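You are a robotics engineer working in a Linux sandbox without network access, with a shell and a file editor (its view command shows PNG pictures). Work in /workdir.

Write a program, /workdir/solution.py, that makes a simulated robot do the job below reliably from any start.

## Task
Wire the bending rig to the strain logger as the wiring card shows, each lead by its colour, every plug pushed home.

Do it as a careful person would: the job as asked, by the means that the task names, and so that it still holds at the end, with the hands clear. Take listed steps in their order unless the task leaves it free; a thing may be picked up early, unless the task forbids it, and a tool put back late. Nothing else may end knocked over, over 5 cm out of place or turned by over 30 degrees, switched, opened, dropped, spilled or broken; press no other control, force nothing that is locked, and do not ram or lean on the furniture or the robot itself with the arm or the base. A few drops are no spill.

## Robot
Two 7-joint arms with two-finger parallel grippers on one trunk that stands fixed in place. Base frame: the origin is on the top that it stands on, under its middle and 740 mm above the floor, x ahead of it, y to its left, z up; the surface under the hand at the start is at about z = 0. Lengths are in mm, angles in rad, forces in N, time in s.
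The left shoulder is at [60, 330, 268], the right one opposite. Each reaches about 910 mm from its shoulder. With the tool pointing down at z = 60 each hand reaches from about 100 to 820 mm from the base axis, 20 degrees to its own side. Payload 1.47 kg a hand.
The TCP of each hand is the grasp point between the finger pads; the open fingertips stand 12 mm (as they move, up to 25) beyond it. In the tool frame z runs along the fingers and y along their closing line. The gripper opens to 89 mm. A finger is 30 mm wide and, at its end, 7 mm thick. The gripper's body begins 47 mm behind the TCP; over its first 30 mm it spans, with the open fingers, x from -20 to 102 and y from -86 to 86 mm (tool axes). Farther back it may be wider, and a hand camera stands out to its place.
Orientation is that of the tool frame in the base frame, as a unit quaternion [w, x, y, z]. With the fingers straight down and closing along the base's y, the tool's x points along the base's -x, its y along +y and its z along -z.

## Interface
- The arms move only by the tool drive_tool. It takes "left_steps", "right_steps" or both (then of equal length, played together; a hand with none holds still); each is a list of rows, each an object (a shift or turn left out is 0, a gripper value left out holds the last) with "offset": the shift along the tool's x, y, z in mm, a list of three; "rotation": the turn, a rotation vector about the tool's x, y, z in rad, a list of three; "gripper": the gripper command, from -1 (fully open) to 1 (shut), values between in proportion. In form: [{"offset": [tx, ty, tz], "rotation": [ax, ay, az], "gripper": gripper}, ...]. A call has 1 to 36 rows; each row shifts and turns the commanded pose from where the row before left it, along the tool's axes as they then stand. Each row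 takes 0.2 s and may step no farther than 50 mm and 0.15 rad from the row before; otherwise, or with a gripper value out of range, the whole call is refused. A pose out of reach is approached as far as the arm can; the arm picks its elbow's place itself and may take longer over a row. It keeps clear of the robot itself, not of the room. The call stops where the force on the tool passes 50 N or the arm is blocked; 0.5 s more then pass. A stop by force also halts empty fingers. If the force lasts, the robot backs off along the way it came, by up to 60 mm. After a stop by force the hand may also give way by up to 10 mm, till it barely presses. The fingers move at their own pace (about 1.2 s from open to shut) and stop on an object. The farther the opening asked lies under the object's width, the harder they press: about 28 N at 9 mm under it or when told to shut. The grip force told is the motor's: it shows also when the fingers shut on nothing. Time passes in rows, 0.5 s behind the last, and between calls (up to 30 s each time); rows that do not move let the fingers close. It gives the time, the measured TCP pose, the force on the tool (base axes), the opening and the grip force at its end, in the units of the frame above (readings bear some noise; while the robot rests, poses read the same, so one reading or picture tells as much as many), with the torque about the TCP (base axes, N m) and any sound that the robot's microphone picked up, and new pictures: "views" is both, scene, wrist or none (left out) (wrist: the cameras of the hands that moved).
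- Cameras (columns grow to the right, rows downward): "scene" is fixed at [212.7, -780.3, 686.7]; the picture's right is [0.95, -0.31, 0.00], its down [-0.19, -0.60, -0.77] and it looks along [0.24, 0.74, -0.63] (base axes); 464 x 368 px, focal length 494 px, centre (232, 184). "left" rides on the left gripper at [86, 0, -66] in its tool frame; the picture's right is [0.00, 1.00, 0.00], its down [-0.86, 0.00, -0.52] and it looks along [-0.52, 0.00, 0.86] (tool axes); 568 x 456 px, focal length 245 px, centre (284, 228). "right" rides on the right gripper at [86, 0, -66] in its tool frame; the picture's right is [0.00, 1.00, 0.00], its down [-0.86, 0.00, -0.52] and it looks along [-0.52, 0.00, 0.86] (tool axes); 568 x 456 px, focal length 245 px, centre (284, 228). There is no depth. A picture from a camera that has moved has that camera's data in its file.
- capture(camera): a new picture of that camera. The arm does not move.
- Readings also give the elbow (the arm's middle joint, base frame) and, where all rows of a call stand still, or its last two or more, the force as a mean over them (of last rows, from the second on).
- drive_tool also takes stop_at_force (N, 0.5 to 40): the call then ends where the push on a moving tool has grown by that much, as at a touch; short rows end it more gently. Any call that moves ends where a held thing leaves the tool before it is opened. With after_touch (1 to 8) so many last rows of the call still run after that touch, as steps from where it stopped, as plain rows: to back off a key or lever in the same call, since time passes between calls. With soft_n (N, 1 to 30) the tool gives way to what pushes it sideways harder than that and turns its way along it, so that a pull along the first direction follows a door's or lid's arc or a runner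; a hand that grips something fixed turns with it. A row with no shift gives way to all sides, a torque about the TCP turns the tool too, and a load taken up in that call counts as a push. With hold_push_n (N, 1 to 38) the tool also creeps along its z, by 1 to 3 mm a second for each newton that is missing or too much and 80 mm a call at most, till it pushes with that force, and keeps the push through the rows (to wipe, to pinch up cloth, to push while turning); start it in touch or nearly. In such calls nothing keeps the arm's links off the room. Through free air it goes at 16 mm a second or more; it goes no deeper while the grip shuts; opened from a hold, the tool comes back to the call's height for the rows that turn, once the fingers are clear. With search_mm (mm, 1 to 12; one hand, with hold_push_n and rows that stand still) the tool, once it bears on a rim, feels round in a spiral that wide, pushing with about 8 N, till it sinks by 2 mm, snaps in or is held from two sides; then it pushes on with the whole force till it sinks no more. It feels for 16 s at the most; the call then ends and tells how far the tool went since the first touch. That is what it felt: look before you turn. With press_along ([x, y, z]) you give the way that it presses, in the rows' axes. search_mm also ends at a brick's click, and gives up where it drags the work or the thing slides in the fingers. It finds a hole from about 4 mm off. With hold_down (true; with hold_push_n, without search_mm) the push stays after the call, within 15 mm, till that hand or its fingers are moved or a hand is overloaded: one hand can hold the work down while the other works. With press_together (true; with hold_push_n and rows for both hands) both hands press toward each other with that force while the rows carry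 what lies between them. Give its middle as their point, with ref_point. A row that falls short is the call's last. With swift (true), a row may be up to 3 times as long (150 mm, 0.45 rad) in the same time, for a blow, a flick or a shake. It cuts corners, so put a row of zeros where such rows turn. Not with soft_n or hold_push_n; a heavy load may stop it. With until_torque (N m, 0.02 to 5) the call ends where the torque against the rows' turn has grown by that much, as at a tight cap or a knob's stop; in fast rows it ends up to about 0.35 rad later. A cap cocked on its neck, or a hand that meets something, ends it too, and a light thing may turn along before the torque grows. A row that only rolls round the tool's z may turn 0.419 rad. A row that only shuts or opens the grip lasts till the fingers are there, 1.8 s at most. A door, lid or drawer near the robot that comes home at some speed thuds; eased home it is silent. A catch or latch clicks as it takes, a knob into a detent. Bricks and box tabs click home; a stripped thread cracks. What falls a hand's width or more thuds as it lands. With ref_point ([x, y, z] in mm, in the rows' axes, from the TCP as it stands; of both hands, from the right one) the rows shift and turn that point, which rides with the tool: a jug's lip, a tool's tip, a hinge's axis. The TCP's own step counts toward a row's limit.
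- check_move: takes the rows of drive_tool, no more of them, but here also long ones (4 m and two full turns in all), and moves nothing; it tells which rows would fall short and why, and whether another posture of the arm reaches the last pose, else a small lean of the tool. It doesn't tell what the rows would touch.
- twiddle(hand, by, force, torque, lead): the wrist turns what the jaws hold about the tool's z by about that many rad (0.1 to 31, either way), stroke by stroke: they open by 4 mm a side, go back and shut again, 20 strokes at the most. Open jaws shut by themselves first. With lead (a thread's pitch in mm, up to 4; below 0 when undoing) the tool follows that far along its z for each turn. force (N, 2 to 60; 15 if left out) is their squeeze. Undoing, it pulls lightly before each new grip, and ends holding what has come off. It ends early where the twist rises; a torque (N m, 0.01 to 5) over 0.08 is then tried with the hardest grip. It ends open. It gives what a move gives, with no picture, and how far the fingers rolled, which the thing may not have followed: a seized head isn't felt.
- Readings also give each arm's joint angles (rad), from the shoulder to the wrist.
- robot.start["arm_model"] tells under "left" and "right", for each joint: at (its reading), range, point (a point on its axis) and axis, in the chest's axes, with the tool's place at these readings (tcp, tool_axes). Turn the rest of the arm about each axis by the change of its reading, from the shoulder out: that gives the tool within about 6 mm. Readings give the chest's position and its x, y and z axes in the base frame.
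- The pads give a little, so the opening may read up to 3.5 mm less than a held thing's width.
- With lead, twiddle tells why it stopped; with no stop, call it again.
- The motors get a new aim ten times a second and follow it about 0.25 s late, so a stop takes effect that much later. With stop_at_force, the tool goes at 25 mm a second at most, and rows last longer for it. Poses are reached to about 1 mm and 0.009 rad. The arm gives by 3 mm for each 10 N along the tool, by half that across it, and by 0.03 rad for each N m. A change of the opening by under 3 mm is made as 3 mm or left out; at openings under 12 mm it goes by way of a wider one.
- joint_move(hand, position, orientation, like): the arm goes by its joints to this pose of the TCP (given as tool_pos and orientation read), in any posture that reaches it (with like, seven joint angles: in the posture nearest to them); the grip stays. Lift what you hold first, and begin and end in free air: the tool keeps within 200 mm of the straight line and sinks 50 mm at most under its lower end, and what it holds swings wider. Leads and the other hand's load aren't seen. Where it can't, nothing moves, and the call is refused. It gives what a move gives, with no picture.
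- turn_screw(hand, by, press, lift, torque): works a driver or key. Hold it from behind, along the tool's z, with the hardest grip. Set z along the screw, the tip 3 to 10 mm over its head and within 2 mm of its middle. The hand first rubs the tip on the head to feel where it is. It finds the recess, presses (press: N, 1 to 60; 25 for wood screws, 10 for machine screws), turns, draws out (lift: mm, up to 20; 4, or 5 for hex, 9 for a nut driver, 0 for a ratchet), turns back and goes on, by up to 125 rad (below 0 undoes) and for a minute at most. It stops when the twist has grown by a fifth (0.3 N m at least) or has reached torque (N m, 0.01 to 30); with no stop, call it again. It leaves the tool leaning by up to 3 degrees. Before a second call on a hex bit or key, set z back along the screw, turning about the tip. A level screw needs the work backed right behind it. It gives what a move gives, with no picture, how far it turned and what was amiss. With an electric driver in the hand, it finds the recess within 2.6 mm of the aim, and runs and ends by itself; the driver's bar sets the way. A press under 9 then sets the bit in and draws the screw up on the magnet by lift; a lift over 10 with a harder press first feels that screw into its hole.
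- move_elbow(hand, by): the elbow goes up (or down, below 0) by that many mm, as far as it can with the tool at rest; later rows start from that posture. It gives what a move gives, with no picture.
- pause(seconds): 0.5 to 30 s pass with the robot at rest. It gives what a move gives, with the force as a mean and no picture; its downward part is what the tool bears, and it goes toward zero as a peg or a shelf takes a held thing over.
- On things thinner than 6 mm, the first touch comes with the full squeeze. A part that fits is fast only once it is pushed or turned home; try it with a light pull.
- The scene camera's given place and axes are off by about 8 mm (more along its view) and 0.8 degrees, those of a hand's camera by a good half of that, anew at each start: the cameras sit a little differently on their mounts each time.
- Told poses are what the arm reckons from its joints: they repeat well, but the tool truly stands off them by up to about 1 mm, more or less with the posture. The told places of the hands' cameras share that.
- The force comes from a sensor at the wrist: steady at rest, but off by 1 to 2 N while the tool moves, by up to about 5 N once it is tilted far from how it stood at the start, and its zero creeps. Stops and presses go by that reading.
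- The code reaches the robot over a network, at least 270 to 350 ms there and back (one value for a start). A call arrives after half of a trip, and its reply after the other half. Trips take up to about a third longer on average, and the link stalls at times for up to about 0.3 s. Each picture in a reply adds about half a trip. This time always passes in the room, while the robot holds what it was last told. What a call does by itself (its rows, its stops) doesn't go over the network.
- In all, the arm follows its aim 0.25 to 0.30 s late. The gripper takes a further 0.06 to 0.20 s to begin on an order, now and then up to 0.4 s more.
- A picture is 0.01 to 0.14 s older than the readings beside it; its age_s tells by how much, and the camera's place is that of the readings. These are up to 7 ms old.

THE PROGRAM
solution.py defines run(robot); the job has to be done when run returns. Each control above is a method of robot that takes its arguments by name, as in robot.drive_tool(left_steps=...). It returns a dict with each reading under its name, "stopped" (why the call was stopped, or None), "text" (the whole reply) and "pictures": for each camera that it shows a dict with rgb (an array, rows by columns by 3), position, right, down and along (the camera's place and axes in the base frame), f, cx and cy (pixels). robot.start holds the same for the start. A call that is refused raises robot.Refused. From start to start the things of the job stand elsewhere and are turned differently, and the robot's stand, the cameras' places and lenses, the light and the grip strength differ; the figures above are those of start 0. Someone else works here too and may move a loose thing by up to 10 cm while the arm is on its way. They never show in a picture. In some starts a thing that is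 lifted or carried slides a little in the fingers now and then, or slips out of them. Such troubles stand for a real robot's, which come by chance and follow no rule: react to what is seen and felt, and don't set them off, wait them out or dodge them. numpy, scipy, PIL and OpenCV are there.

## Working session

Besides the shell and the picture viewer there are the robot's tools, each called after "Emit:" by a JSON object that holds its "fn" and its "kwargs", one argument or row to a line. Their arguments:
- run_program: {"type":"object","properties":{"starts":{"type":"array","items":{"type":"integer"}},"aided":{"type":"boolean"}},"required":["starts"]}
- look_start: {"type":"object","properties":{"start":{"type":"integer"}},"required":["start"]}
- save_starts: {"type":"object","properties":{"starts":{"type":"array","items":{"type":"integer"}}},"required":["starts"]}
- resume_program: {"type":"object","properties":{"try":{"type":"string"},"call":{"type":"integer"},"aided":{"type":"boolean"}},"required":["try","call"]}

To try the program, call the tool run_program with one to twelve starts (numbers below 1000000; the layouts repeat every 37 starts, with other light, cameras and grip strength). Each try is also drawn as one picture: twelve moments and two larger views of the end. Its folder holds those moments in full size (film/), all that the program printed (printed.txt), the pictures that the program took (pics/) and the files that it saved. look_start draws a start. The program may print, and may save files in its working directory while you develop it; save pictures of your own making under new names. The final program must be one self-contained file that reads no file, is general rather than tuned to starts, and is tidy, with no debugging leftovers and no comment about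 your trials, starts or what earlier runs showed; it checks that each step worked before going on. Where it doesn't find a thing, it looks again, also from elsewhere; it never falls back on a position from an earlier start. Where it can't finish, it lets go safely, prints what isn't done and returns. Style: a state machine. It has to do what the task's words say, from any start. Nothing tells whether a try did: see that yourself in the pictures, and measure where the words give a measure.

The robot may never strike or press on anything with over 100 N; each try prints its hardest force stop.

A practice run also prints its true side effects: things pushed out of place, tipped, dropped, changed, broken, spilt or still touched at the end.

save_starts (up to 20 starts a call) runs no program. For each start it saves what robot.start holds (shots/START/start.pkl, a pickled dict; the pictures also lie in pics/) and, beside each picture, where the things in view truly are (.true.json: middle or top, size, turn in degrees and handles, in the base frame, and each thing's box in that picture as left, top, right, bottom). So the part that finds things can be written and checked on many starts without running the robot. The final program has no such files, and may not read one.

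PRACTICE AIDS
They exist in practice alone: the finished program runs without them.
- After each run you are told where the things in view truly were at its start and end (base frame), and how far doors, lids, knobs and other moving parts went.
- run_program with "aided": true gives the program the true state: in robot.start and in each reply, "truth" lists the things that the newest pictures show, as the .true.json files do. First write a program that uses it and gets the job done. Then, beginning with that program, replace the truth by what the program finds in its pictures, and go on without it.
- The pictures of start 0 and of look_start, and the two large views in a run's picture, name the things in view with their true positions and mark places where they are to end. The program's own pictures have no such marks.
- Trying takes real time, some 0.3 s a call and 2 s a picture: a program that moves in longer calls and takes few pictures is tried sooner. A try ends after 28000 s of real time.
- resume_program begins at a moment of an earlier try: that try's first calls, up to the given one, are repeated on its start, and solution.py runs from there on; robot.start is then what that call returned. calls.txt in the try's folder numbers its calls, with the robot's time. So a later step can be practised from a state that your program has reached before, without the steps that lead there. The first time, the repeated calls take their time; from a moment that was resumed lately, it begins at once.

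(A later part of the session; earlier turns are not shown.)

```bash
cd /workdir && cat parts/50_arms.py parts/10_geometry.py
```

```text
# ---------------------------------------------------------------- the arms

class Interrupted(Exception):
    """A move did not run as planned."""


def grip_command(opening):
    return float(np.clip(1 - 2 * opening / FULL_OPENING, -1, 1))


class Arms:
    """The robot's controls in terms of poses, with its latest readings."""

    MOST_ROWS = 36

    def __init__(self, robot):
        self.robot = robot
        self.readings = dict(robot.start)
        self.mounts = {hand: np.zeros(6) for hand in HANDS}
        self.heard = ""

    def call(self, control, **arguments):
        reply = getattr(self.robot, control)(**arguments)
        self.readings.update(reply)
        self.heard += str(reply.get("heard") or "")
        return reply

    def pose(self, hand):
        w, x, y, z = self.readings[hand + "_orientation"]
        return Pose(np.array(self.readings[hand + "_tool_pos"], float), Rotation.from_quat([x, y, z, w]).as_matrix())

    def force(self, hand):
        return np.array(self.readings[hand + "_ft_force"], float)

    def opening(self, hand):
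        return self.readings[hand + "_finger_gap"]

    def rows(self, ways, stride, swing=0.14):
        """Rows that take each hand through its poses, all hands reaching theirs together."""
        last = {hand: self.pose(hand) for hand in ways}
        rows = {hand: [] for hand in ways}
        for goals in zip(*ways.values()):
            count = max(len(last[hand].steps_to(goal, stride, swing)) for hand, goal in zip(ways, goals))
            for hand, goal in zip(ways, goals):
                for pose in last[hand].steps_to(goal, stride, swing, count):
                    rotation = Rotation.from_matrix(last[hand].axes.T @ pose.axes).as_rotvec()
                    rows[hand].append({"offset": last[hand].to_tool(pose.pos).tolist(), "rotation": rotation.tolist()})
                    last[hand] = pose
        return rows

    def drive(self, rows, **options):
        """Plays the rows of one hand or both; returns why they were stopped, or None."""
        for first in range(0, max(map(len, rows.values())), self.MOST_ROWS):
            steps = {hand + "_steps": each[first:first + self.MOST_ROWS] for hand, each in rows.items()}
            stopped = self.call("drive_tool", **steps, **options)["stopped"]
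            if stopped:
                return stopped
        return None

    def move(self, ways, stride=35.0, openings=None, **options):
        """A move through free air."""
        rows = self.rows(ways, stride)
        for hand, opening in (openings or {}).items():
            rows[hand][0]["gripper"] = grip_command(opening)
        stopped = self.drive(rows, **options)
        if stopped or any(np.linalg.norm(self.pose(hand).pos - way[-1].pos) > 8 for hand, way in ways.items()):
            trace('INTERRUPTED', stopped or [l for l in self.readings["text"].split('\n') if 'out of reach' in l])
            raise Interrupted(stopped or "the arm fell short")

    def feel(self, hand, goal, gently, force=4.0):
        """Moves toward goal till something is touched, the last stretch gently; True if it was."""
        start = self.pose(hand)
        gap = goal.pos - start.pos
        stretch = unit(gap) * min(gently, np.linalg.norm(gap))
        rows = self.rows({hand: [goal.shifted(-stretch)]}, 5.0)[hand]
        count = int(np.linalg.norm(stretch) / 1.5) + 1
        return bool(self.drive({hand: rows + [{"offset": (stretch @ goal.axes / count).tolist()}] * count},
                               stop_at_force=force))

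    def search(self, hand, way, tip):
        """Feels for a hole with the tip of the held thing, pushing lightly; True if the tip sank in."""
        stopped = self.drive({hand: [{}] * 3}, hold_push_n=7, search_mm=4, ref_point=tip.tolist(),
                             press_along=(way @ self.pose(hand).axes).tolist())
        return "sank" in str(stopped)

    def held_sideways(self, hand):
        """Whether the held thing resists a nudge to either side, as a pin in a hole does."""
        forces = []
        for nudge in (2.5, -5.0, 2.5):
            self.drive({hand: [{"offset": [0, nudge, 0]}, {}]})
            forces.append(self.force(hand))
        trace('nudge', forces[0] - forces[1])
        return np.linalg.norm(forces[0] - forces[1]) > 3

    def hold_down(self, hand, force):
        """Presses on what the hand stands on, till the hand is next moved."""
        self.drive({hand: [{}] * 8}, hold_push_n=force, hold_down=True, press_along=(-UP @ self.pose(hand).axes).tolist())

    def push(self, hand, way, most, room):
        """Pushes harder step by step, till a snap is heard, the force is at its most or the room is used up.

        The arm sags as it pushes, so each step also rises, and gives way to what is felt from the side.
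        Returns the last force and how far the hand went.
        """
        start, force, slope = self.pose(hand).pos, np.zeros(3), way + 0.32 * way[0] * UP
        for _ in range(14):
            step = 2.5 * slope + np.clip(0.2 * (force - (force @ way) * way), -1, 1)
            stopped = self.drive({hand: [{"offset": (step @ self.pose(hand).axes / 2).tolist()}] * 2 + [{}]})
            force, went = self.force(hand), (self.pose(hand).pos - start) @ way
            trace('  step', went, force @ np.column_stack([way, np.cross(UP, way), UP]))
            if stopped or "snap" in self.heard or -force @ way > most or went > room:
                break
        ease = 0.45 * min(force @ way, 0) * slope
        self.drive({hand: [{"offset": (ease @ self.pose(hand).axes / 3).tolist()}] * 3})
        return -force @ way, went

    def withdraw(self, hand, goal):
        """Moves off whatever the hand was pressing on."""
        self.drive(self.rows({hand: [goal]}, 15.0))

    def reaches(self, hand, way):
        rows = self.rows({hand: way}, 500.0, 1.5)[hand]
        return "would fall short" not in self.robot.check_move(**{hand + "_steps": rows})["text"]

    def grip(self, hand, opening):
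        self.drive({hand: [{"gripper": grip_command(opening)}, {}]})
        return self.opening(hand)

    def look(self, hand):
        picture = self.call("capture", camera=hand)["pictures"][hand]
        return View(picture, self.pose(hand), self.opening(hand), self.mounts[hand])

    def raise_elbow(self, hand):
        if self.readings[hand + "_elbow"][2] < 440:
            trace('elbow', hand, self.readings[hand + "_elbow"])
            self.call("move_elbow", hand=hand, by=540 - self.readings[hand + "_elbow"][2])
            trace('elbow', hand, self.readings[hand + "_elbow"])

    def free_wrist(self, hand):
        """Turns the hand a little if its last joint is at a stop, where the arm would stick."""
        angle = self.readings[hand + "_joint angles"][6]
        if abs(angle) > 2.95:
            self.drive({hand: [{"rotation": [0, 0, -0.05 * float(np.sign(angle))]}] * 5})
            trace('free wrist', angle, self.readings[hand + "_joint angles"][6])

    def unwind(self, hand, goal):
        """Goes to goal in the posture that leaves the wrist room to turn outward."""
        x, y, z, w = Rotation.from_matrix(goal.axes).as_quat().tolist()
        self.call("joint_move", hand=hand, position=goal.pos.tolist(), orientation=[w, x, y, z],
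                  like=[0.9, -0.6, -0.3, 2.4, -0.2, 1.2, -2.2])
import itertools
from collections import Counter
from dataclasses import dataclass, replace
from enum import Enum, auto
from functools import cached_property, lru_cache

import cv2
import numpy as np
from scipy.optimize import least_squares
from scipy.spatial.transform import Rotation

# Lengths are in mm, forces in N and angles in rad; deg() marks the exceptions.
deg = np.radians
UP = np.array([0.0, 0.0, 1.0])
FLAT = np.array([1.0, 1.0, 0.0])
HANDS = ("left", "right")
SIDE = {"left": 1.0, "right": -1.0}
OTHER = {"left": "right", "right": "left"}

SHOULDER = (60.0, 330.0)
FOOT_RADIUS = 72.0      # of the column under each shoulder
FINGERTIP = 25.2        # from the TCP to the tips of the nearly shut fingers
FULL_OPENING = 89.0

SOCKETS = 6             # in one level row on the front of each instrument
SOCKET_PITCH = 44.0
SOCKET_HEIGHT = 40.0
LABEL_HEIGHT = 57.0
RING_RADIUS = 7.0
HOLE_RADIUS = 2.5

PLUG_RADIUS = 7.0       # a plug, measured from the middle of its barrel
BARREL_END = 15.2
PIN_TIP = 28.3
BOOT_END = 25.5
CORD_RADIUS = 2.0
CORD_LENGTH = 470.0
LEAD_LENGTH = 530.0     # from the middle of one plug to that of the other

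LOGGER_HEIGHT = 111.0
# Solid blocks of the instruments: (depth from, depth to, half width, height).
BLOCKS = {
    "rig": ((0, 115, 146, 69), (30, 90, 140, 118), (29, 115, 18, 183)),
    "logger": ((0, 122, 151, LOGGER_HEIGHT),),
}


# ---------------------------------------------------------------- geometry

def heading(yaw):
    return np.stack([np.cos(yaw), np.sin(yaw), np.zeros_like(yaw)], axis=-1)


def leftward(yaw):
    return heading(yaw + np.pi / 2)


def wrap(angle):
    return (angle + np.pi) % (2 * np.pi) - np.pi


def turn(vector):
    return Rotation.from_rotvec(vector).as_matrix()


def unit(vectors):
    return vectors / np.maximum(np.linalg.norm(vectors, axis=-1, keepdims=True), 1e-9)


def tool_axes(yaw, lean=0.0, tilt=0.0):
    """Fingers down and hand camera looking toward yaw; lean swings the fingertips that way, tilt to the right."""
    z = np.sin(lean) * heading(yaw) - np.cos(lean) * UP
    y = leftward(yaw)
    return turn(-tilt * heading(yaw)) @ np.column_stack([np.cross(y, z), y, z])


@dataclass
class Pose:
    """A pose of the tool in the base frame."""
    pos: np.ndarray
    axes: np.ndarray

    @staticmethod
    def placing(tool_point, target, axes):
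        return Pose(np.asarray(target, float) - axes @ tool_point, axes)

    def to_base(self, points):
        return np.asarray(points) @ self.axes.T + self.pos

    def to_tool(self, points):
        return (np.asarray(points) - self.pos) @ self.axes

    def shifted(self, by):
        return Pose(self.pos + by, self.axes)

    def at_height(self, z):
        return Pose(np.array([self.pos[0], self.pos[1], z]), self.axes)

    @property
    def yaw(self):
        return np.arctan2(-self.axes[0, 1], self.axes[1, 1])

    def steps_to(self, goal, stride, swing=0.14, fewest=1):
        """Evenly spaced poses on the straight way to goal, which is the last of them."""
        rotation = Rotation.from_matrix(self.axes.T @ goal.axes).as_rotvec()
        shift = goal.pos - self.pos
        count = int(np.ceil(max(np.linalg.norm(shift) / stride, np.linalg.norm(rotation) / swing, fewest)))
        return [Pose(self.pos + shift * k / count, self.axes @ turn(rotation * k / count))
                for k in range(1, count + 1)]


@dataclass(eq=False)
class Instrument:
    """The rig or the logger: the middle of its front and the way that plugs go in."""
    kind: str
    place: np.ndarray           # x, y, yaw
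    labels: np.ndarray = None   # pictures of the print over the sockets

    @property
    def yaw(self):
        return self.place[2]

    @property
    def inward(self):
        return heading(self.yaw)

    def point(self, depth, left, height):
        depth, left, height = (np.asarray(v, float)[..., None] for v in (depth, left, height))
        return np.r_[self.place[:2], 0] + depth * self.inward + left * leftward(self.yaw) + height * UP

    @staticmethod
    def socket_offset(index):
        return ((SOCKETS - 1) / 2 - np.asarray(index)) * SOCKET_PITCH

    def socket(self, index):
        """Sockets count from the left, as one faces the front."""
        return self.point(0, self.socket_offset(index), SOCKET_HEIGHT)

    def local(self, points):
        return (points - np.r_[self.place[:2], 0]) @ np.column_stack([self.inward, leftward(self.yaw), UP])

    def corners(self):
        return [np.array([self.point(*c) for c in itertools.product((near, far), (-half, half), (0, top))])
                for near, far, half, top in BLOCKS[self.kind]]

    def distance(self, points):
        q = self.local(points)
        return np.min([block_distance(q, (near, -half, -50), (far, half, top))
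                       for near, far, half, top in BLOCKS[self.kind]], axis=0)


def block_distance(points, low, high):
    """Signed distance from an axis-aligned block."""
    beyond = np.maximum(np.asarray(low) - points, points - np.asarray(high))
    return np.linalg.norm(np.maximum(beyond, 0), axis=-1) + np.minimum(beyond.max(axis=-1), 0)


def gripper_blocks(opening):
    """The hand as (low, high) blocks in the tool frame: fingers, linkage, body, camera."""
    half = opening / 2
    drawn_back = 13.0 * (max(opening - 25, 0) / (FULL_OPENING - 25)) ** 2
    width = 55 + 0.35 * opening
    blocks = []
    for reach, thickness, start, end in ((15.2, 7, 17, FINGERTIP), (16, 14.3, -15, 17),
                                         (16, 20, -23, -15), (16, 29, -36, -23)):
        for inner in (half, -half - thickness):
            blocks.append(((-reach, inner, start - drawn_back), (reach, inner + thickness, end - drawn_back)))
    return blocks + [((-17, -width, -47), (17, width, -35)), ((-25, -width, -77), (25, width, -47)),
                     ((-42, -width, -260), (42, width, -77)), ((42, -22, -115), (104, 22, -50))]


@lru_cache(maxsize=None)
def gripper_surface(opening):
    """Points all over the hand's blocks, in the tool frame."""
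    faces = []
    for low, high in gripper_blocks(opening):
        ticks = [np.linspace(a, b, int((b - a) / 9) + 2) for a, b in zip(low, high)]
        points = np.stack(np.meshgrid(*ticks), axis=-1).reshape(-1, 3)
        faces.append(points[((points == low) | (points == high)).any(axis=1)])
    return np.concatenate(faces)
```

```bash
cd /workdir && sed -n 295,420p parts/60_job.py
```

```text
            self.make_room(self.chosen[0].hand, [self.chosen[0].pose])
        self.travel({grasp.hand: self.hover(grasp) for grasp in self.chosen},
                    {grasp.hand: grasp.opening for grasp in self.chosen})

    def look_closer(self, grasp):
        """The grasp, corrected by a look from just above; None if the plug is not there any more."""
        end, view = grasp.end, self.arms.look(grasp.hand)
        plugs = [plug for plug in lying_plugs(view, end.colour, self.bench.solids(), end.plug.centre, 50)
                 if plug.score > 0.42]
        trace('PIC close', end.colour, grasp.hand, [((p.centre - end.plug.centre)[:2], round(wrap(p.yaw - end.plug.yaw) * 57), round(p.score * 100)) for p in plugs[:2]])
        if not plugs:
            self.phantoms.append(end.plug.centre)
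            return None
        end.plug = max(plugs, key=lambda plug: plug.score - 0.004 * np.linalg.norm(plug.along(15) - end.plug.along(15)))
        self.bench.views.append(view)
        options = self.bench.barrel_grasps(end) if grasp.kind == "barrel" else self.bench.end_grasps(end)
        return next((option for option in options if option.hand == grasp.hand
                     and abs(wrap(option.pose.yaw - grasp.pose.yaw)) < deg(40)), None)

    def take(self, grasp):
        """Feels its way down and shuts the fingers; True if they then hold what they should, just off the table."""
        arms, hand, width = self.arms, grasp.hand, GRIP_WIDTH[grasp.kind]
        arms.move({hand: [self.hover(grasp)]}, 15, {hand: grasp.opening})
        touched = arms.feel(hand, grasp.pose.shifted(-4 * UP), gently=14)
        trace('down', grasp.end.colour, hand, grasp.kind, 'cost', grasp.cost, 'touched', touched, 'off', arms.pose(hand).pos - grasp.pose.pos, arms.force(hand))
        if arms.pose(hand).pos[2] - grasp.pose.pos[2] < {"barrel": 4.0, "ends": 7.0, "cord": 2.0}[grasp.kind]:
            arms.move({hand: [arms.pose(hand).shifted(0.8 * touched * UP)]})
            gap = arms.grip(hand, width - 4 if grasp.kind == "ends" else 0)
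            trace('gap', gap, arms.force(hand), arms.pose(hand).pos[2])
            if max(width - 3, 1.2) < gap < width + 1.3:
                pose, plug = arms.pose(hand), grasp.end.plug
                grasp.plug = Plug(pose.to_tool(plug.centre) * [1, 0, 1], unit(plug.axis @ pose.axes * [1, 0, 1]))
                grasp.pose, self.held[hand] = pose, grasp
                arms.move({hand: [pose.shifted(7 * UP)]}, 4)
                return True
        self.let_go(hand, grasp.opening)
        self.rise(hand)
        return False

    def note_miss(self, grasp):
        self.bench.missed.append(grasp)
        self.setbacks[grasp.end.colour] += 1

    def count_shift(self):
        self.shifts[self.awkward] += 1
        self.setbacks[self.awkward.colour] += self.shifts[self.awkward] > 3

    def shift(self):
        """Moves a plug that can't be taken by its barrel, or would be in the way, to a better place."""
        self.approach()
        arms, grasp = self.arms, self.chosen[0]
        hand = grasp.hand
        if grasp.kind == "ends":
            grasp = self.look_closer(grasp)
        if not grasp or not self.take(grasp):
            self.note_miss(self.chosen[0])
            return State.SURVEY
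        self.count_shift()
        move = self.bench.best_shift(grasp, self.awkward)[0]
        lift = (55 if self.bench.crosses_arch(grasp, move) else 14) * UP
        trace('shift by', move, 'from', grasp.pose.pos, 'lift', lift[2])
        self.make_room(hand, [grasp.pose.shifted(move)])
        if (arms.feel(hand, grasp.pose.shifted(lift), gently=0, force=6)
                or arms.feel(hand, grasp.pose.shifted(move + lift), gently=0, force=6)):
            trace('CAUGHT', arms.pose(hand).pos, arms.force(hand))
            arms.move({hand: arms.pose(hand).steps_to(grasp.pose.shifted(7 * UP), 30)[:1]}, 10)
        self.set_down(grasp)
        return State.SURVEY

    def set_down(self, grasp):
        """Lowers what is held straight to the table and leaves it there."""
        self.arms.feel(grasp.hand, self.arms.pose(grasp.hand).at_height(grasp.pose.pos[2] + 1), gently=8)
        self.let_go(grasp.hand, grasp.opening)
        self.rise(grasp.hand)

    def pick(self):
        """Takes both plugs of a lead before lifting either, so that neither is dragged about."""
        self.approach()
        for planned in self.chosen:
            grasp = self.look_closer(planned)
            if not grasp or not self.take(grasp):
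                self.note_miss(planned)
                for other in list(self.held.values()):
                    self.set_down(other)
                return State.SURVEY
        self.draw_clear()
        return State.CARRY

    def draw_clear(self):
        """Backs the held plugs' pins from under any cord, lifts them and brings them in front of the instruments."""
        ways = {}
        for hand, grasp in self.held.items():
            instrument, pose = grasp.end.instrument, self.arms.pose(hand)
            backed = pose.shifted(-22 * heading(pose.yaw))
            if self.bench.clearance(backed, 14) > 4 and self.arms.reaches(hand, [backed]):
                pose = backed
            out = -max(instrument.local(pose.pos)[0] + 55, 0) * instrument.inward
            ways[hand] = [pose, pose.shifted(40 * UP), pose.shifted(40 * UP + out)]
        self.arms.move(ways, stop_at_force=SNAG_FORCE)

    # ------------------------------------------------------------ plugging in

    def forget_lost(self):
        for hand, grasp in list(self.held.items()):
            if self.arms.opening(hand) < GRIP_WIDTH[grasp.kind] - 3:
                trace('LOST', hand, grasp.end.colour, self.arms.opening(hand))
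                self.setbacks[grasp.end.colour] += 1
                self.let_go(hand, 26)

    def before_socket(self, grasp, distance):
        seat = grasp.end.seat()
        return grasp.pose_for(seat.along(BARREL_END - PIN_TIP - distance), seat.yaw, grasp.tilt)

    def over_socket(self, grasp):
        return self.clear_above(self.before_socket(grasp, 30).at_height(CRUISE_HEIGHT))

    def choose_tilt(self, grasp):
        """Takes the best tilt with which the arm gets to the socket and away again."""
        tilts = self.bench.tilts(grasp.end, grasp.hand)
        for grasp.tilt in [*tilts[:3], tilts[0]]:
            home = self.before_socket(grasp, BARREL_END - PIN_TIP)
            if self.arms.reaches(grasp.hand, [*self.route(grasp.hand, self.over_socket(grasp)), home, home.shifted(60 * UP)]):
                break
        trace('tilt', grasp.end.colour, grasp.hand, np.degrees(grasp.tilt), np.degrees(tilts[:3]))

    def unfinished(self):
```

```bash
cd /workdir && cat parts/30_plugs.py; cat psim.py; cat parts/dev_rec.py; cat build.sh
```

```text
# ---------------------------------------------------------------- plugs and cords

HUES = {"red": (-25, 10.5), "orange": (10.5, 34), "yellow": (34, 85), "green": (110, 175), "blue": (195, 255)}
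COLOURS = (*HUES, "white")
CORD_STRIDE = 6.0       # between the points of a traced cord


def colour_maps(rgb):
    """For each lead colour a picture in which that colour stands out bright."""
    rgb = blur(rgb, 0.5) + 3
    level = rgb.mean(axis=2)
    light = 0.45 * np.log(level + 10) - 0.2 * np.log(285 - level)
    tint = rgb / level[..., None]
    greyish = (np.ptp(tint, axis=2) < 0.3) & (level > 60) & (level < 235)
    if greyish.any():
        rgb = rgb / np.median(tint[greyish], axis=0)
    hue = (cv2.cvtColor(rgb / 255, cv2.COLOR_RGB2HSV)[..., 0] + 60) % 360 - 60
    strength = np.ptp(rgb, axis=2) / (rgb.max(axis=2) + 40)
    maps = {colour: strength * ((hue > low) & (hue <= high)) for colour, (low, high) in HUES.items()}
    plain = cv2.erode(((strength < 0.13) & (level > 50)).astype(np.float32), disc(1))
    filling = (blur(light * plain, 4) + 1e-3 * light) / (blur(plain, 4) + 1e-3)
    return {**maps, "white": np.where(plain > 0, light, np.minimum(filling, light + 0.25) - 0.02)}


@dataclass
class Plug:
    """The middle of a plug's barrel and the way that its pin points."""
    centre: np.ndarray
    axis: np.ndarray
    score: float = 0.0

    @property
    def yaw(self):
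        return np.arctan2(self.axis[1], self.axis[0])

    def along(self, distance):
        return self.centre + np.multiply.outer(distance, self.axis)

    def distance(self, points):
        along = (points - self.centre) @ self.axis
        radial = np.linalg.norm(points - self.along(along), axis=-1)
        q = np.stack([along, radial], axis=-1)
        return np.minimum(block_distance(q, (-BARREL_END, -99), (BARREL_END, PLUG_RADIUS)),
                          block_distance(q, (-BOOT_END, -99), (PIN_TIP, 3)))

    def corners(self):
        across = leftward(self.yaw)
        return np.array([self.along(a) + b * across + c * np.cross(self.axis, across)
                         for a, b, c in itertools.product((-BOOT_END, BARREL_END), (-8, 8), (-8, 8))])


def outline_probes(step):
    """Pairs of points just in and outside a plug's outline, four pairs for each of its parts.

    A point is (along the axis, sideways, bulge of a rim).
    """
    flank = np.array([2.0, 5.5, 9.0, 12.5])
    parts = [[((end * a, side * (PLUG_RADIUS - step), 0), (end * a, side * (PLUG_RADIUS + step), 0)) for a in flank]
             for end in (1, -1) for side in (1, -1)]
    for end, sideways in ((1, (-4.6, -3.2, 3.2, 4.6)), (-1, (-5.9, -5.2, 5.2, 5.9))):
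        parts.append([tuple((end * (BARREL_END + out * 1.3 * step), s, end * np.sqrt(PLUG_RADIUS ** 2 - s * s))
                            for out in (-1, 1)) for s in sideways])
    parts.append([((a, side * 2, 0), (a, side * 14, 0)) for a in (-8, 8) for side in (1, -1)])
    parts.append([((a, 0, -2), (a - 3, side * 8, -2)) for a in (-20, -23) for side in (1, -1)])
    parts.append([((a, 0, 0), (a, side * 5.5, 0)) for a in (-31, -37) for side in (1, -1)])
    return np.array(parts)


def plug_evidence(view, colour, centres, axes, step):
    """How clearly each part of the outline shows (-1 to 1), for many supposed plugs at once."""
    sight = unit(centres - view.pos)
    sideways = unit(np.cross(axes, sight))
    bulge = np.cross(axes, sideways) * np.sign(np.sum(axes * sight, axis=1, keepdims=True))
    probes = outline_probes(step)
    points = centres[:, None] + probes.reshape(-1, 3) @ np.stack([axes, sideways, bulge], axis=1)
    pixels = view.project(points).reshape(len(centres), *probes.shape[:3], 2)
    values = read_pixels(view.colours[colour], pixels)
    rise = (values[..., 0] - values[..., 1]) * view.within(pixels).all(axis=-1)
    return (rise / (np.abs(rise) + 0.08)).mean(axis=2)


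def outline_merit(view, colour, centres, axes, step=None):
    """The mean evidence, in which the weakest parts count double."""
    parts = plug_evidence(view, colour, centres, axes, step or 1.2 * max(view.grain(centres[0]), 1))
    return np.sort(parts, axis=1) @ np.array([2, 2, 2, 1, 1, 1, 1, 1, 1]) / 12


def climb(merit, start, steps, rounds):
    """Pattern search for the highest merit, which is asked of many trial vectors at once."""
    best, steps = np.asarray(start, float), np.asarray(steps, float)
    moves = np.array(list(itertools.product((0, -1, 1), repeat=len(best))))
    for _ in range(rounds):
        merits = merit(best + moves * steps)
        if merits.argmax() == 0:
            steps = steps / 2
        else:
            best = best + moves[merits.argmax()] * steps
    return best, merits.max()


def follow_cord(view, colour, plug, length):
    """Points along the cord that leaves a lying plug, and how clearly it shows at each."""
    bends = deg([0, -7, 7, -15, 15])
    ways = plug.along(np.array([[-BOOT_END]]))
    shown, yaws, totals = np.zeros((1, 0)), np.array([plug.yaw + np.pi]), np.zeros(1)
    for count in range(int(length / CORD_STRIDE)):
        parent = np.repeat(np.arange(len(ways)), len(bends))
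        bend = np.tile(bends, len(ways))
        yaws = yaws[parent] + bend
        points = ways[parent, -1] + CORD_STRIDE * heading(yaws)
        points[:, 2] = max(PLUG_RADIUS - 0.5 * count, CORD_RADIUS + 1)
        sideways = unit(np.cross(heading(yaws), points - view.pos)) * (CORD_RADIUS + 1.5 * view.grain(points[0]))
        pixels = view.project(points[:, None] + sideways[:, None] * np.array([[0], [1], [-1]]))
        values = read_pixels(view.colours[colour], pixels)
        ridge = np.maximum(values[:, 0] - values[:, 1:].max(axis=1), 0)
        ridge = np.where(view.within(pixels).all(axis=1), ridge / (ridge + 0.05), 0.3)
        totals = totals[parent] + ridge - 1.5 * bend ** 2
        keep = np.argsort(-totals)[:40]
        ways = np.concatenate([ways[parent], points[:, None]], axis=1)[keep]
        shown = np.column_stack([shown[parent], ridge])[keep]
        yaws, totals = yaws[keep], totals[keep]
    return ways[0, 1:], shown[0]


def pin_evidence(view, plug):
    """How clearly a thin line, bright or dark, continues the barrel (0 to 1)."""
    sideways = unit(np.cross(plug.axis, plug.centre - view.pos))
    step = 1.2 + view.grain(plug.centre)
    across = np.add.outer([-0.8, 0, 0.8], [0, step, -step])
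    points = plug.along(np.arange(20.0, 28.0))[:, None, None] + across[..., None] * sideways
    values = np.log(view.sample(view.rgb, points).mean(axis=-1) + 20)
    rises = values[..., :1] - values[..., 1:]
    line = np.maximum(np.maximum(rises.min(axis=2), -rises.max(axis=2)).max(axis=1), 0)
    return (line / (line + 0.08)).mean()


def lying_plugs(view, colour, solids, middle, reach):
    """Plugs of one colour that lie within reach of middle, the clearest first."""
    x, y = np.meshgrid(np.arange(max(middle[0] - reach, 40), min(middle[0] + reach, 640), 2.0),
                       np.arange(middle[1] - reach, middle[1] + reach, 2.0))
    grid = np.dstack([x, y, np.full_like(x, PLUG_RADIUS)])
    free = view.sample(view.unhidden * ~view.cover(solids, 1), grid) > 0.99
    free &= np.hypot(x - SHOULDER[0], np.abs(y) - SHOULDER[1]) > FOOT_RADIUS
    flat = view.sample(view.colours[colour], grid)
    if colour == "white":
        slopes = np.array(np.gradient(blur(flat, 0.6))) * cv2.erode(free.astype(np.uint8), disc(2))
        slopes /= np.hypot(*slopes) + 0.03
        blobs = -blur(np.gradient(slopes[0], axis=0) + np.gradient(slopes[1], axis=1), 2.0)
        rows, cols = peaks(blobs * free, 3, 0.02, 50)
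    else:
        rows, cols = peaks(blur(cv2.morphologyEx(flat, cv2.MORPH_OPEN, disc(2)) * free, 2.0) * free, 5, 0.06, 8)

    def merit(trials, step=None):
        centres = np.column_stack([trials[:, :2], np.full(len(trials), PLUG_RADIUS)])
        return outline_merit(view, colour, centres, heading(trials[:, 2]), step)

    offsets = np.array([[*(along * heading(yaw) + side * leftward(yaw))[:2], yaw]
                        for yaw in np.arange(30) * deg(12) for along in (-10, -5, 0, 5, 10) for side in (-1.5, 1.5)])
    rough = []
    for spot in grid[rows, cols]:
        trials = offsets + [*spot[:2], 0]
        merits = merit(trials, 2.5)
        rough.append((merits.max(), trials[merits.argmax()]))
    found = []
    for _, start in sorted(rough, key=lambda entry: -entry[0])[:7]:
        for flip in (0, np.pi):
            best, outline = climb(merit, start + [0, 0, flip], (1.5, 1.5, deg(5)), 12)
            if outline > 0.15:
                plug = Plug(np.r_[best[:2], PLUG_RADIUS], heading(best[2]))
                cord = follow_cord(view, colour, plug, 60)[1].mean()
                plug.score = min(0.55 * outline + 0.3 * cord + 0.15 * pin_evidence(view, plug), outline + 0.1 * cord)
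                found.append(plug)
    return distinct(sorted(found, key=lambda plug: -plug.score))


def distinct(plugs):
    kept = []
    for plug in plugs:
        if all(np.linalg.norm(plug.centre - other.centre) > 25 for other in kept):
            kept.append(plug)
    return kept


def rim_merit(view, centres, axes, step=0.8):
    """How well edges in the picture match the rims of barrel and boot, for supposed plugs seen from behind."""
    top, flanks = np.linspace(-75, 75, 16), np.r_[np.linspace(95, 135, 8), np.linspace(-135, -95, 8)]
    angles = deg([top, top, flanks, top, top])[..., None]
    stations = np.array([BARREL_END, -BARREL_END, -BARREL_END, -BARREL_END, -BOOT_END])[:, None, None]
    radii = np.array([7, 6.9, 6.35, 4.6, 3])[:, None, None]
    centres, axes = centres[:, None, None], axes[..., None, None, :]
    sideways = unit(np.cross(axes, centres - view.pos))
    facing = np.cross(axes, sideways)
    rim, onward = (view.project(centres + stations * axes + radii * (np.sin(a) * sideways + np.cos(a) * facing))
                   for a in (angles, angles + 0.01))
    normal = unit(onward - rim)[..., ::-1] * [step, -step]
    edge = np.linalg.norm(read_pixels(view.logs, rim + normal) - read_pixels(view.logs, rim - normal), axis=-1)
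    return (edge / (edge + 0.3)).mean(axis=2) @ [0.3, 0.2, 0.25, 0.12, 0.13]


def plug_colour(view, plug):
    """The colour of a plug, from the well-lit ends of its barrel and boot."""
    points = plug.along(np.array([-25.0, -23.0, 11.0, 13.0])) + np.outer([2, 2, 6, 6], UP)
    shares = {colour: view.sample(view.colours[colour], points).mean() for colour in HUES}
    return max(shares, key=shares.get) if max(shares.values()) > 0.13 else "white"


def fouled(view, colour, plug):
    """Whether the cord of another lead lies on a held plug's barrel or hangs on its pin."""
    _, sideways, down = view.tool.axes.T
    across = np.linspace(-5, 5, 9)[:, None]
    barrel, pin = (plug.along(np.arange(*stretch))[:, None] + across * sideways for stretch in ((-14, 14), (16, 29)))
    barrel, pin = barrel - np.sqrt(PLUG_RADIUS ** 2 - across ** 2) * down, pin - 3 * down
    rgb = view.sample(view.rgb, barrel)
    level = rgb.mean(axis=-1)
    whitish = (np.ptp(rgb, axis=-1) < 0.22 * rgb.max(axis=-1)) & (level > 1.3 * np.median(level))
    return (colour != "white" and whitish.mean() > 0.15
            or any((view.sample(view.colours[hue], part) > 0.22).mean() > share
                   for hue in HUES if hue != colour for part, share in ((barrel, 0.15), (pin, 0.07))))


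def socketed_plug(view, colour, seat):
    """The plug in a socket, which stands out from its seat if it is not home; None if there is none."""
    gaps, aside = (grid.ravel() for grid in np.meshgrid(np.arange(-3, 12, 0.25), np.arange(-1.5, 2, 0.5)))
    centres = seat.along(-gaps) + np.outer(aside, leftward(seat.yaw))
    centre = centres[rim_merit(view, centres, seat.axis).argmax()]
    score = plug_evidence(view, colour, centre[None], seat.axis[None], 1.2)[0, :8].mean()
    return Plug(centre, seat.axis, score) if score > 0.3 else None


def held_plug(view, expected):
    """The plug between the fingers, in the tool frame; it may have slid or tipped since it was taken."""
    def placed(trials):
        pitch = trials[..., 3]
        return trials[..., :3], np.stack([-np.cos(pitch), 0 * pitch, np.sin(pitch)], axis=-1)

    def merit(trials, step=0.8):
        centres, axes = placed(trials)
        strain = np.log1p(((trials - start) / [1.5, 1, 1.5, deg(4)]) ** 2).sum(axis=1)
        return rim_merit(view, view.tool.to_base(centres), axes @ view.tool.axes.T, step) - 0.012 * strain

    start = np.r_[expected.centre, np.arcsin(expected.axis[2])]
    trials = start + list(itertools.product(np.arange(-15, 16, 1.5), [0], range(-6, 6), deg(range(-15, 25, 3))))
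    rough = trials[np.argsort(-merit(trials, 1.2))[:8]]
    best, score = max((climb(merit, trial, (0.7, 0.4, 0.5, deg(2)), 25) for trial in rough), key=lambda fit: fit[1])
    return Plug(*placed(best), score)
# planner-only simulation on made-up layouts.  psim.py N [verbose seeds...]
import os; os.environ['OMP_NUM_THREADS']=os.environ['OPENBLAS_NUM_THREADS']='1'
from dset import *
from rod import Rod
from top import COL,canvas,px
from scipy.spatial import cKDTree
import collections
W={'green':(0,1),'red':(1,0),'yellow':(2,3),'blue':(3,2),'white':(4,5),'orange':(5,4)}
T=pickle.load(open('tmp/layouts.pkl','rb'))
def known(s):
    r=sorted(glob.glob('runs/0[12][09]_start%d/cal.pkl'%s))
    if not r: return None
    leads={}
    for t in T[s]:
        if 'lead' in t['name']:
            a,b=np.array(t['corners'][0]),np.array(t['corners'][2]); leads[t['name'].split()[0]]=(a,b)
    return insts(r[-1][:-8]),leads
def layout(seed):
    if seed<27 and known(seed): return known(seed)
    g=np.random.default_rng(seed)
    while True:
        d=np.array([g.choice([g.uniform(-30,25),g.uniform(-105,-30)]),g.uniform(-100,100)])
        I=[S.Instrument(k,np.r_[np.array([458,y])+d+g.normal(0,[17,6]),np.radians(g.normal(0,5))]) for k,y in(('rig',158),('logger',-160))]
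        if I[0].distance(I[1].point([0,60,120],151,30)).min()<2: continue
        leads={}
        for c,x in (('yellow',402),('white',370),('green',335),('blue',300),('orange',245),('red',210)):
            for _ in range(200):
                m=np.r_[x+d[0]*(1 if x>250 else .7)+g.normal(0,28),d[1]+g.uniform(-125,125),7]; u=S.heading(np.radians(90+g.normal(0,7)))
                P=m+np.outer(np.linspace(-293,293,60),u)
                if min(i.distance(P).min() for i in I)<24 or min(S.shoulder_distance(h,P).min() for h in S.HANDS)<88 or P[:,0].min()<90: continue
                if all(S.level_distance(P,np.linspace(a-.1*(b-a),b+.1*(b-a),60)).min()>17 for a,b in leads.values()): leads[c]=(m-240*u,m+240*u); break
        if len(leads)==6: return I,leads
class R: Refused=KeyError
class Sim(S.Job):
    def __init__(s,seed):
        r=R(); r.start={}; super().__init__(r); s.g=np.random.default_rng(seed); I,leads=layout(seed); b=s.bench; s.I=I; s.seed=seed
        b.instruments=dict(zip(S.HANDS,I)); b.ends=[S.End(c,b.instruments[h],k,h) for c in W for h,k in zip(S.HANDS,W[c])]
        s.rods={c:Rod(*sorted(leads[c],key=lambda p:-p[1]),s.g) for c in W}; s.done={}; s.c=collections.Counter(); s.frames=[]
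        b.other_leads=s.other; b.views=[None]; S.follow_cord=s.follow
    def plug(s,c,j):
        P=s.rods[c].pts(); a,b=(P[1],P[0]) if j==0 else (P[-2],P[-1]); return S.Plug(np.r_[a,7],S.unit(np.r_[b-a,0]),.8)
    def dense(s,P,step=2):
        d=np.r_[0,np.cumsum(np.linalg.norm(np.diff(P,axis=0),axis=1))]; t=np.arange(0,d[-1],step); return np.array([np.interp(t,d,x) for x in P.T]).T
    def follow(s,view,colour,plug,length):
        P=s.rods[colour].pts()
        if np.linalg.norm(P[0]-plug.centre[:2])>100: P=P[::-1]
        P=s.dense(P[1:],6)[5:5+int(length/6)]; return np.c_[P,np.full(len(P),3)],np.ones(len(P))*.8
    def other(s,colour,points):
        a,b=s.trees[colour]; return (a.query(points,distance_upper_bound=7)[0]<5.5)|(b.query(points,distance_upper_bound=10)[0]<9)
    def survey(s):
        cords={c:s.done[c] if c in s.done else np.c_[(P:=s.dense(s.rods[c].pts())),np.full(len(P),3)] for c in W}
        s.trees={c:(cKDTree(np.concatenate([cords[o] for o in W if o!=c])),cKDTree(np.concatenate([[[0,0,999]]]+[s.plug(o,j).along(np.arange(-12,13,4)) for o in W if o!=c and o not in s.done for j in (0,1)]))) for c in W}
        for e in s.open_ends(): e.plug=s.plug(e.colour,e.hand=='right')
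        return S.State.CHOOSE if s.open_ends() else None
    def inspect(s): return None
    def first_in_reach(s,gs): return next((g for g in gs[:8] if S.shoulder_distance(g.hand,g.pose.pos)>172),None)
    def frame(s,txt):
        if not V: return
        im=canvas(s.I,'%d %s'%(s.seed,txt))
        for c in W:
            P=s.done[c] if c in s.done else s.rods[c].pts()
            cv2.polylines(im,[np.array([px(p) for p in P])],False,COL[c],1)
            if c not in s.done:
                for a,b in (P[[0,2]],P[[-1,-3]]): cv2.line(im,px(a),px(b),COL[c],3)
        s.frames.append(im); return im
    def push(s,P):
        Q=np.c_[P,np.full(len(P),7)]; f=lambda q:np.minimum(s.bench.instrument_distance(q),np.minimum(*[S.shoulder_distance(h,q) for h in S.HANDS])-66)
        d=f(Q)
        for j in np.flatnonzero(d<4): yield j,S.unit(np.array([f(Q[j]+[1,0,0]),f(Q[j]+[0,1,0])])-d[j]),4-d[j]
    def arch_in(s,g):
        if not s.done: return 0
        q=g.pose.to_tool(np.concatenate(list(s.done.values()))); return int(((abs(q[:,0])<17)&(abs(q[:,1])<g.opening/2+2)).any())
    def shift(s):
        g=s.chosen[0]; s.count_shift(); mv=s.bench.best_shift(g,s.awkward)[0]; s.c['shift']+=1; s.c[g.kind]+=1; s.c['dirtyshift']+=s.arch_in(g); s.c['late']+=bool(s.done)
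        im=s.frame('%s %s'%(s.awkward.colour,s.awkward.hand))
        if V: cv2.arrowedLine(im,px(g.spot),px(g.spot+mv),(255,0,255),1)
        s.rods[g.end.colour].drag(g.spot,mv+s.g.normal(0,2,3),s.push); return S.State.SURVEY
    def pick(s):
        c=s.bench.order[0]; s.shifts.clear(); s.c['pocket']+=any(S.enclosed(g.end.plug.centre[None],A)[0] for g in s.chosen for A in s.done.values()); s.c['near']+=any(S.level_distance(g.end.plug.centre,A)<30 for g in s.chosen for A in s.done.values()); s.frame('pick '+c)
        s.c['cross']+=sum(cKDTree(s.dense(s.rods[o].pts())).query(s.dense(s.rods[c].pts()))[0].min()<2 for o in W if o!=c and o not in s.done)
        if len(s.chosen)<2: s.c['single']+=1
        s.c['dirty']+=sum(s.arch_in(g) for g in s.chosen); s.c['costly']+=sum(g.cost>2.5 for g in s.chosen)
        if s.bench.seated(): s.c['under']+=int(S.level_distance(np.array([p.centre for p in s.bench.seated()]),s.dense(s.rods[c].pts())).min()<25)
        A=s.dense(s.bench.arch(c)); t=np.linspace(0,1,len(A)); A[:,:2]+=np.outer(np.sin(np.pi*t)**2,s.g.normal(0,9,2))+np.outer(np.sin(2*np.pi*t)*np.sin(np.pi*t),s.g.normal(0,6,2)); A[:,2]=4+36*np.clip(np.cos(np.pi*t)**2*1.15,0,1)
        s.done[c]=A
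        for e in s.bench.lead(c): e.socketed=e.home=True; e.plug=None
        return S.State.SURVEY
    def go(s):
        st=S.State.SURVEY
        while st: st=getattr(s,st.name.lower())()
        s.c['undone']=6-len(s.done); s.frame('end'); return s.seed,+s.c
V=False
for kv in os.environ.get('P','').split(): setattr(S,'P_'+kv.split('=')[0],float(kv.split('=')[1]))
def one(seed): return Sim(seed).go()
if __name__=='__main__':
    if sys.argv[1]=='v':
        from mont import mont
        V=True; F=[]
        if os.environ.get('T'): S.trace=lambda *a:print(*[round(float(v),1) if isinstance(v,float) else v for v in a])
        for a in sys.argv[2:]: j=Sim(int(a)); print(j.go()); F+=j.frames[-int(os.environ.get('E',99)):]
        mont(F[-int(os.environ.get('L',32)):],4,'tmp/m.png',1)
    else:
        import multiprocessing as mp
        Rs=mp.Pool(2).map(one,range(int(sys.argv[1])),1); tot=sum((c for _,c in Rs),collections.Counter()); print(dict(tot))
        for k in ('undone','single','dirty','costly','under','dirtyshift','pocket','near'): print(k,[s for s,c in Rs if c[k]])
        print('many',[(s,c['shift']) for s,c in Rs if c['shift']>13])


import pickle as _pickle, sys as _sys, time as _time, traceback as _tb
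class _Rec:
    def __init__(s, robot):
        s.r=robot; s.Refused=robot.Refused; s.n={}; s.f=open('log.pkl','wb'); s.k=0
        s.start=robot.start; s.dump('start',{},robot.start); s.truth=robot.start.get('truth')
    def dump(s,name,kw,r):
        r=dict(r); pics={}
        for c,p in (r.get('pictures') or {}).items():
            pics[c]={k:v for k,v in p.items() if k!='rgb'}; pics[c]['idx']=s.n.get(c,0); s.n[c]=s.n.get(c,0)+1
        r['pictures']=pics; _pickle.dump((name,kw,r),s.f); s.f.flush()
    def __getattr__(s,name):
        def f(**kw):
            s.k+=1
            if s.__dict__.get('t',0)>2600: raise SystemError('dev time cap')
            try: r=getattr(s.r,name)(**kw)
            except s.Refused as e:
                s.dump(name,kw,{'refused':str(e)}); trace('REFUSED',name,str(e)[:200]); raise
            s.dump(name,kw,r); s.truth=r.get('truth',s.truth); s.t=r.get('time',s.__dict__.get('t',0))
            if r.get('heard'): trace('heard',r['heard'])
            st=r.get('stopped')
            if st and 'as much as was asked' not in st and 'sank and bears' not in st: trace('STOP',st[:130])
            return r
        return f
_REC=[None]; _OUT=[None]
def trace(*a):
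    np.set_printoptions(precision=1,suppress=True,linewidth=200)
    r=_REC[0]
    print('[%d %.0f]'%(r.k,r.__dict__.get('t',0)),*[round(float(v),2) if isinstance(v,(float,np.floating)) else v for v in a],file=_OUT[0],flush=True)
def dev_save(job):
    _pickle.dump((job.arms.mounts,{h:i.place for h,i in job.bench.instruments.items()}),open('cal.pkl','wb'))
def dev_hold(colour,pose):
    T=[t for t in _REC[0].truth or [] if t['name']==colour+' plug']
    if not T: return ''
    t=min(T,key=lambda t:np.linalg.norm(pose.pos-t['centre']))
    return 'TRUE %s %s'%(pose.to_tool(t['centre'])+[1.5,0,0],t['tilt'])
_run=run
def run(robot):
    _OUT[0]=open('out.txt','w'); _REC[0]=_Rec(robot); t=_time.time()
    try: _run(_REC[0])
    except Exception: trace('CRASH',_tb.format_exc()); print('CRASH',_tb.format_exc()[-300:])
    trace('END real %.0f cpu %.0f'%(_time.time()-t,_time.process_time()))
#!/bin/sh
# dev build: with traces and recorder
cd /workdir; cat parts/[0-9]*.py parts/dev_rec.py > solution.py; python3 -m pyflakes solution.py 2>/dev/null; python3 -c "import solution"
```

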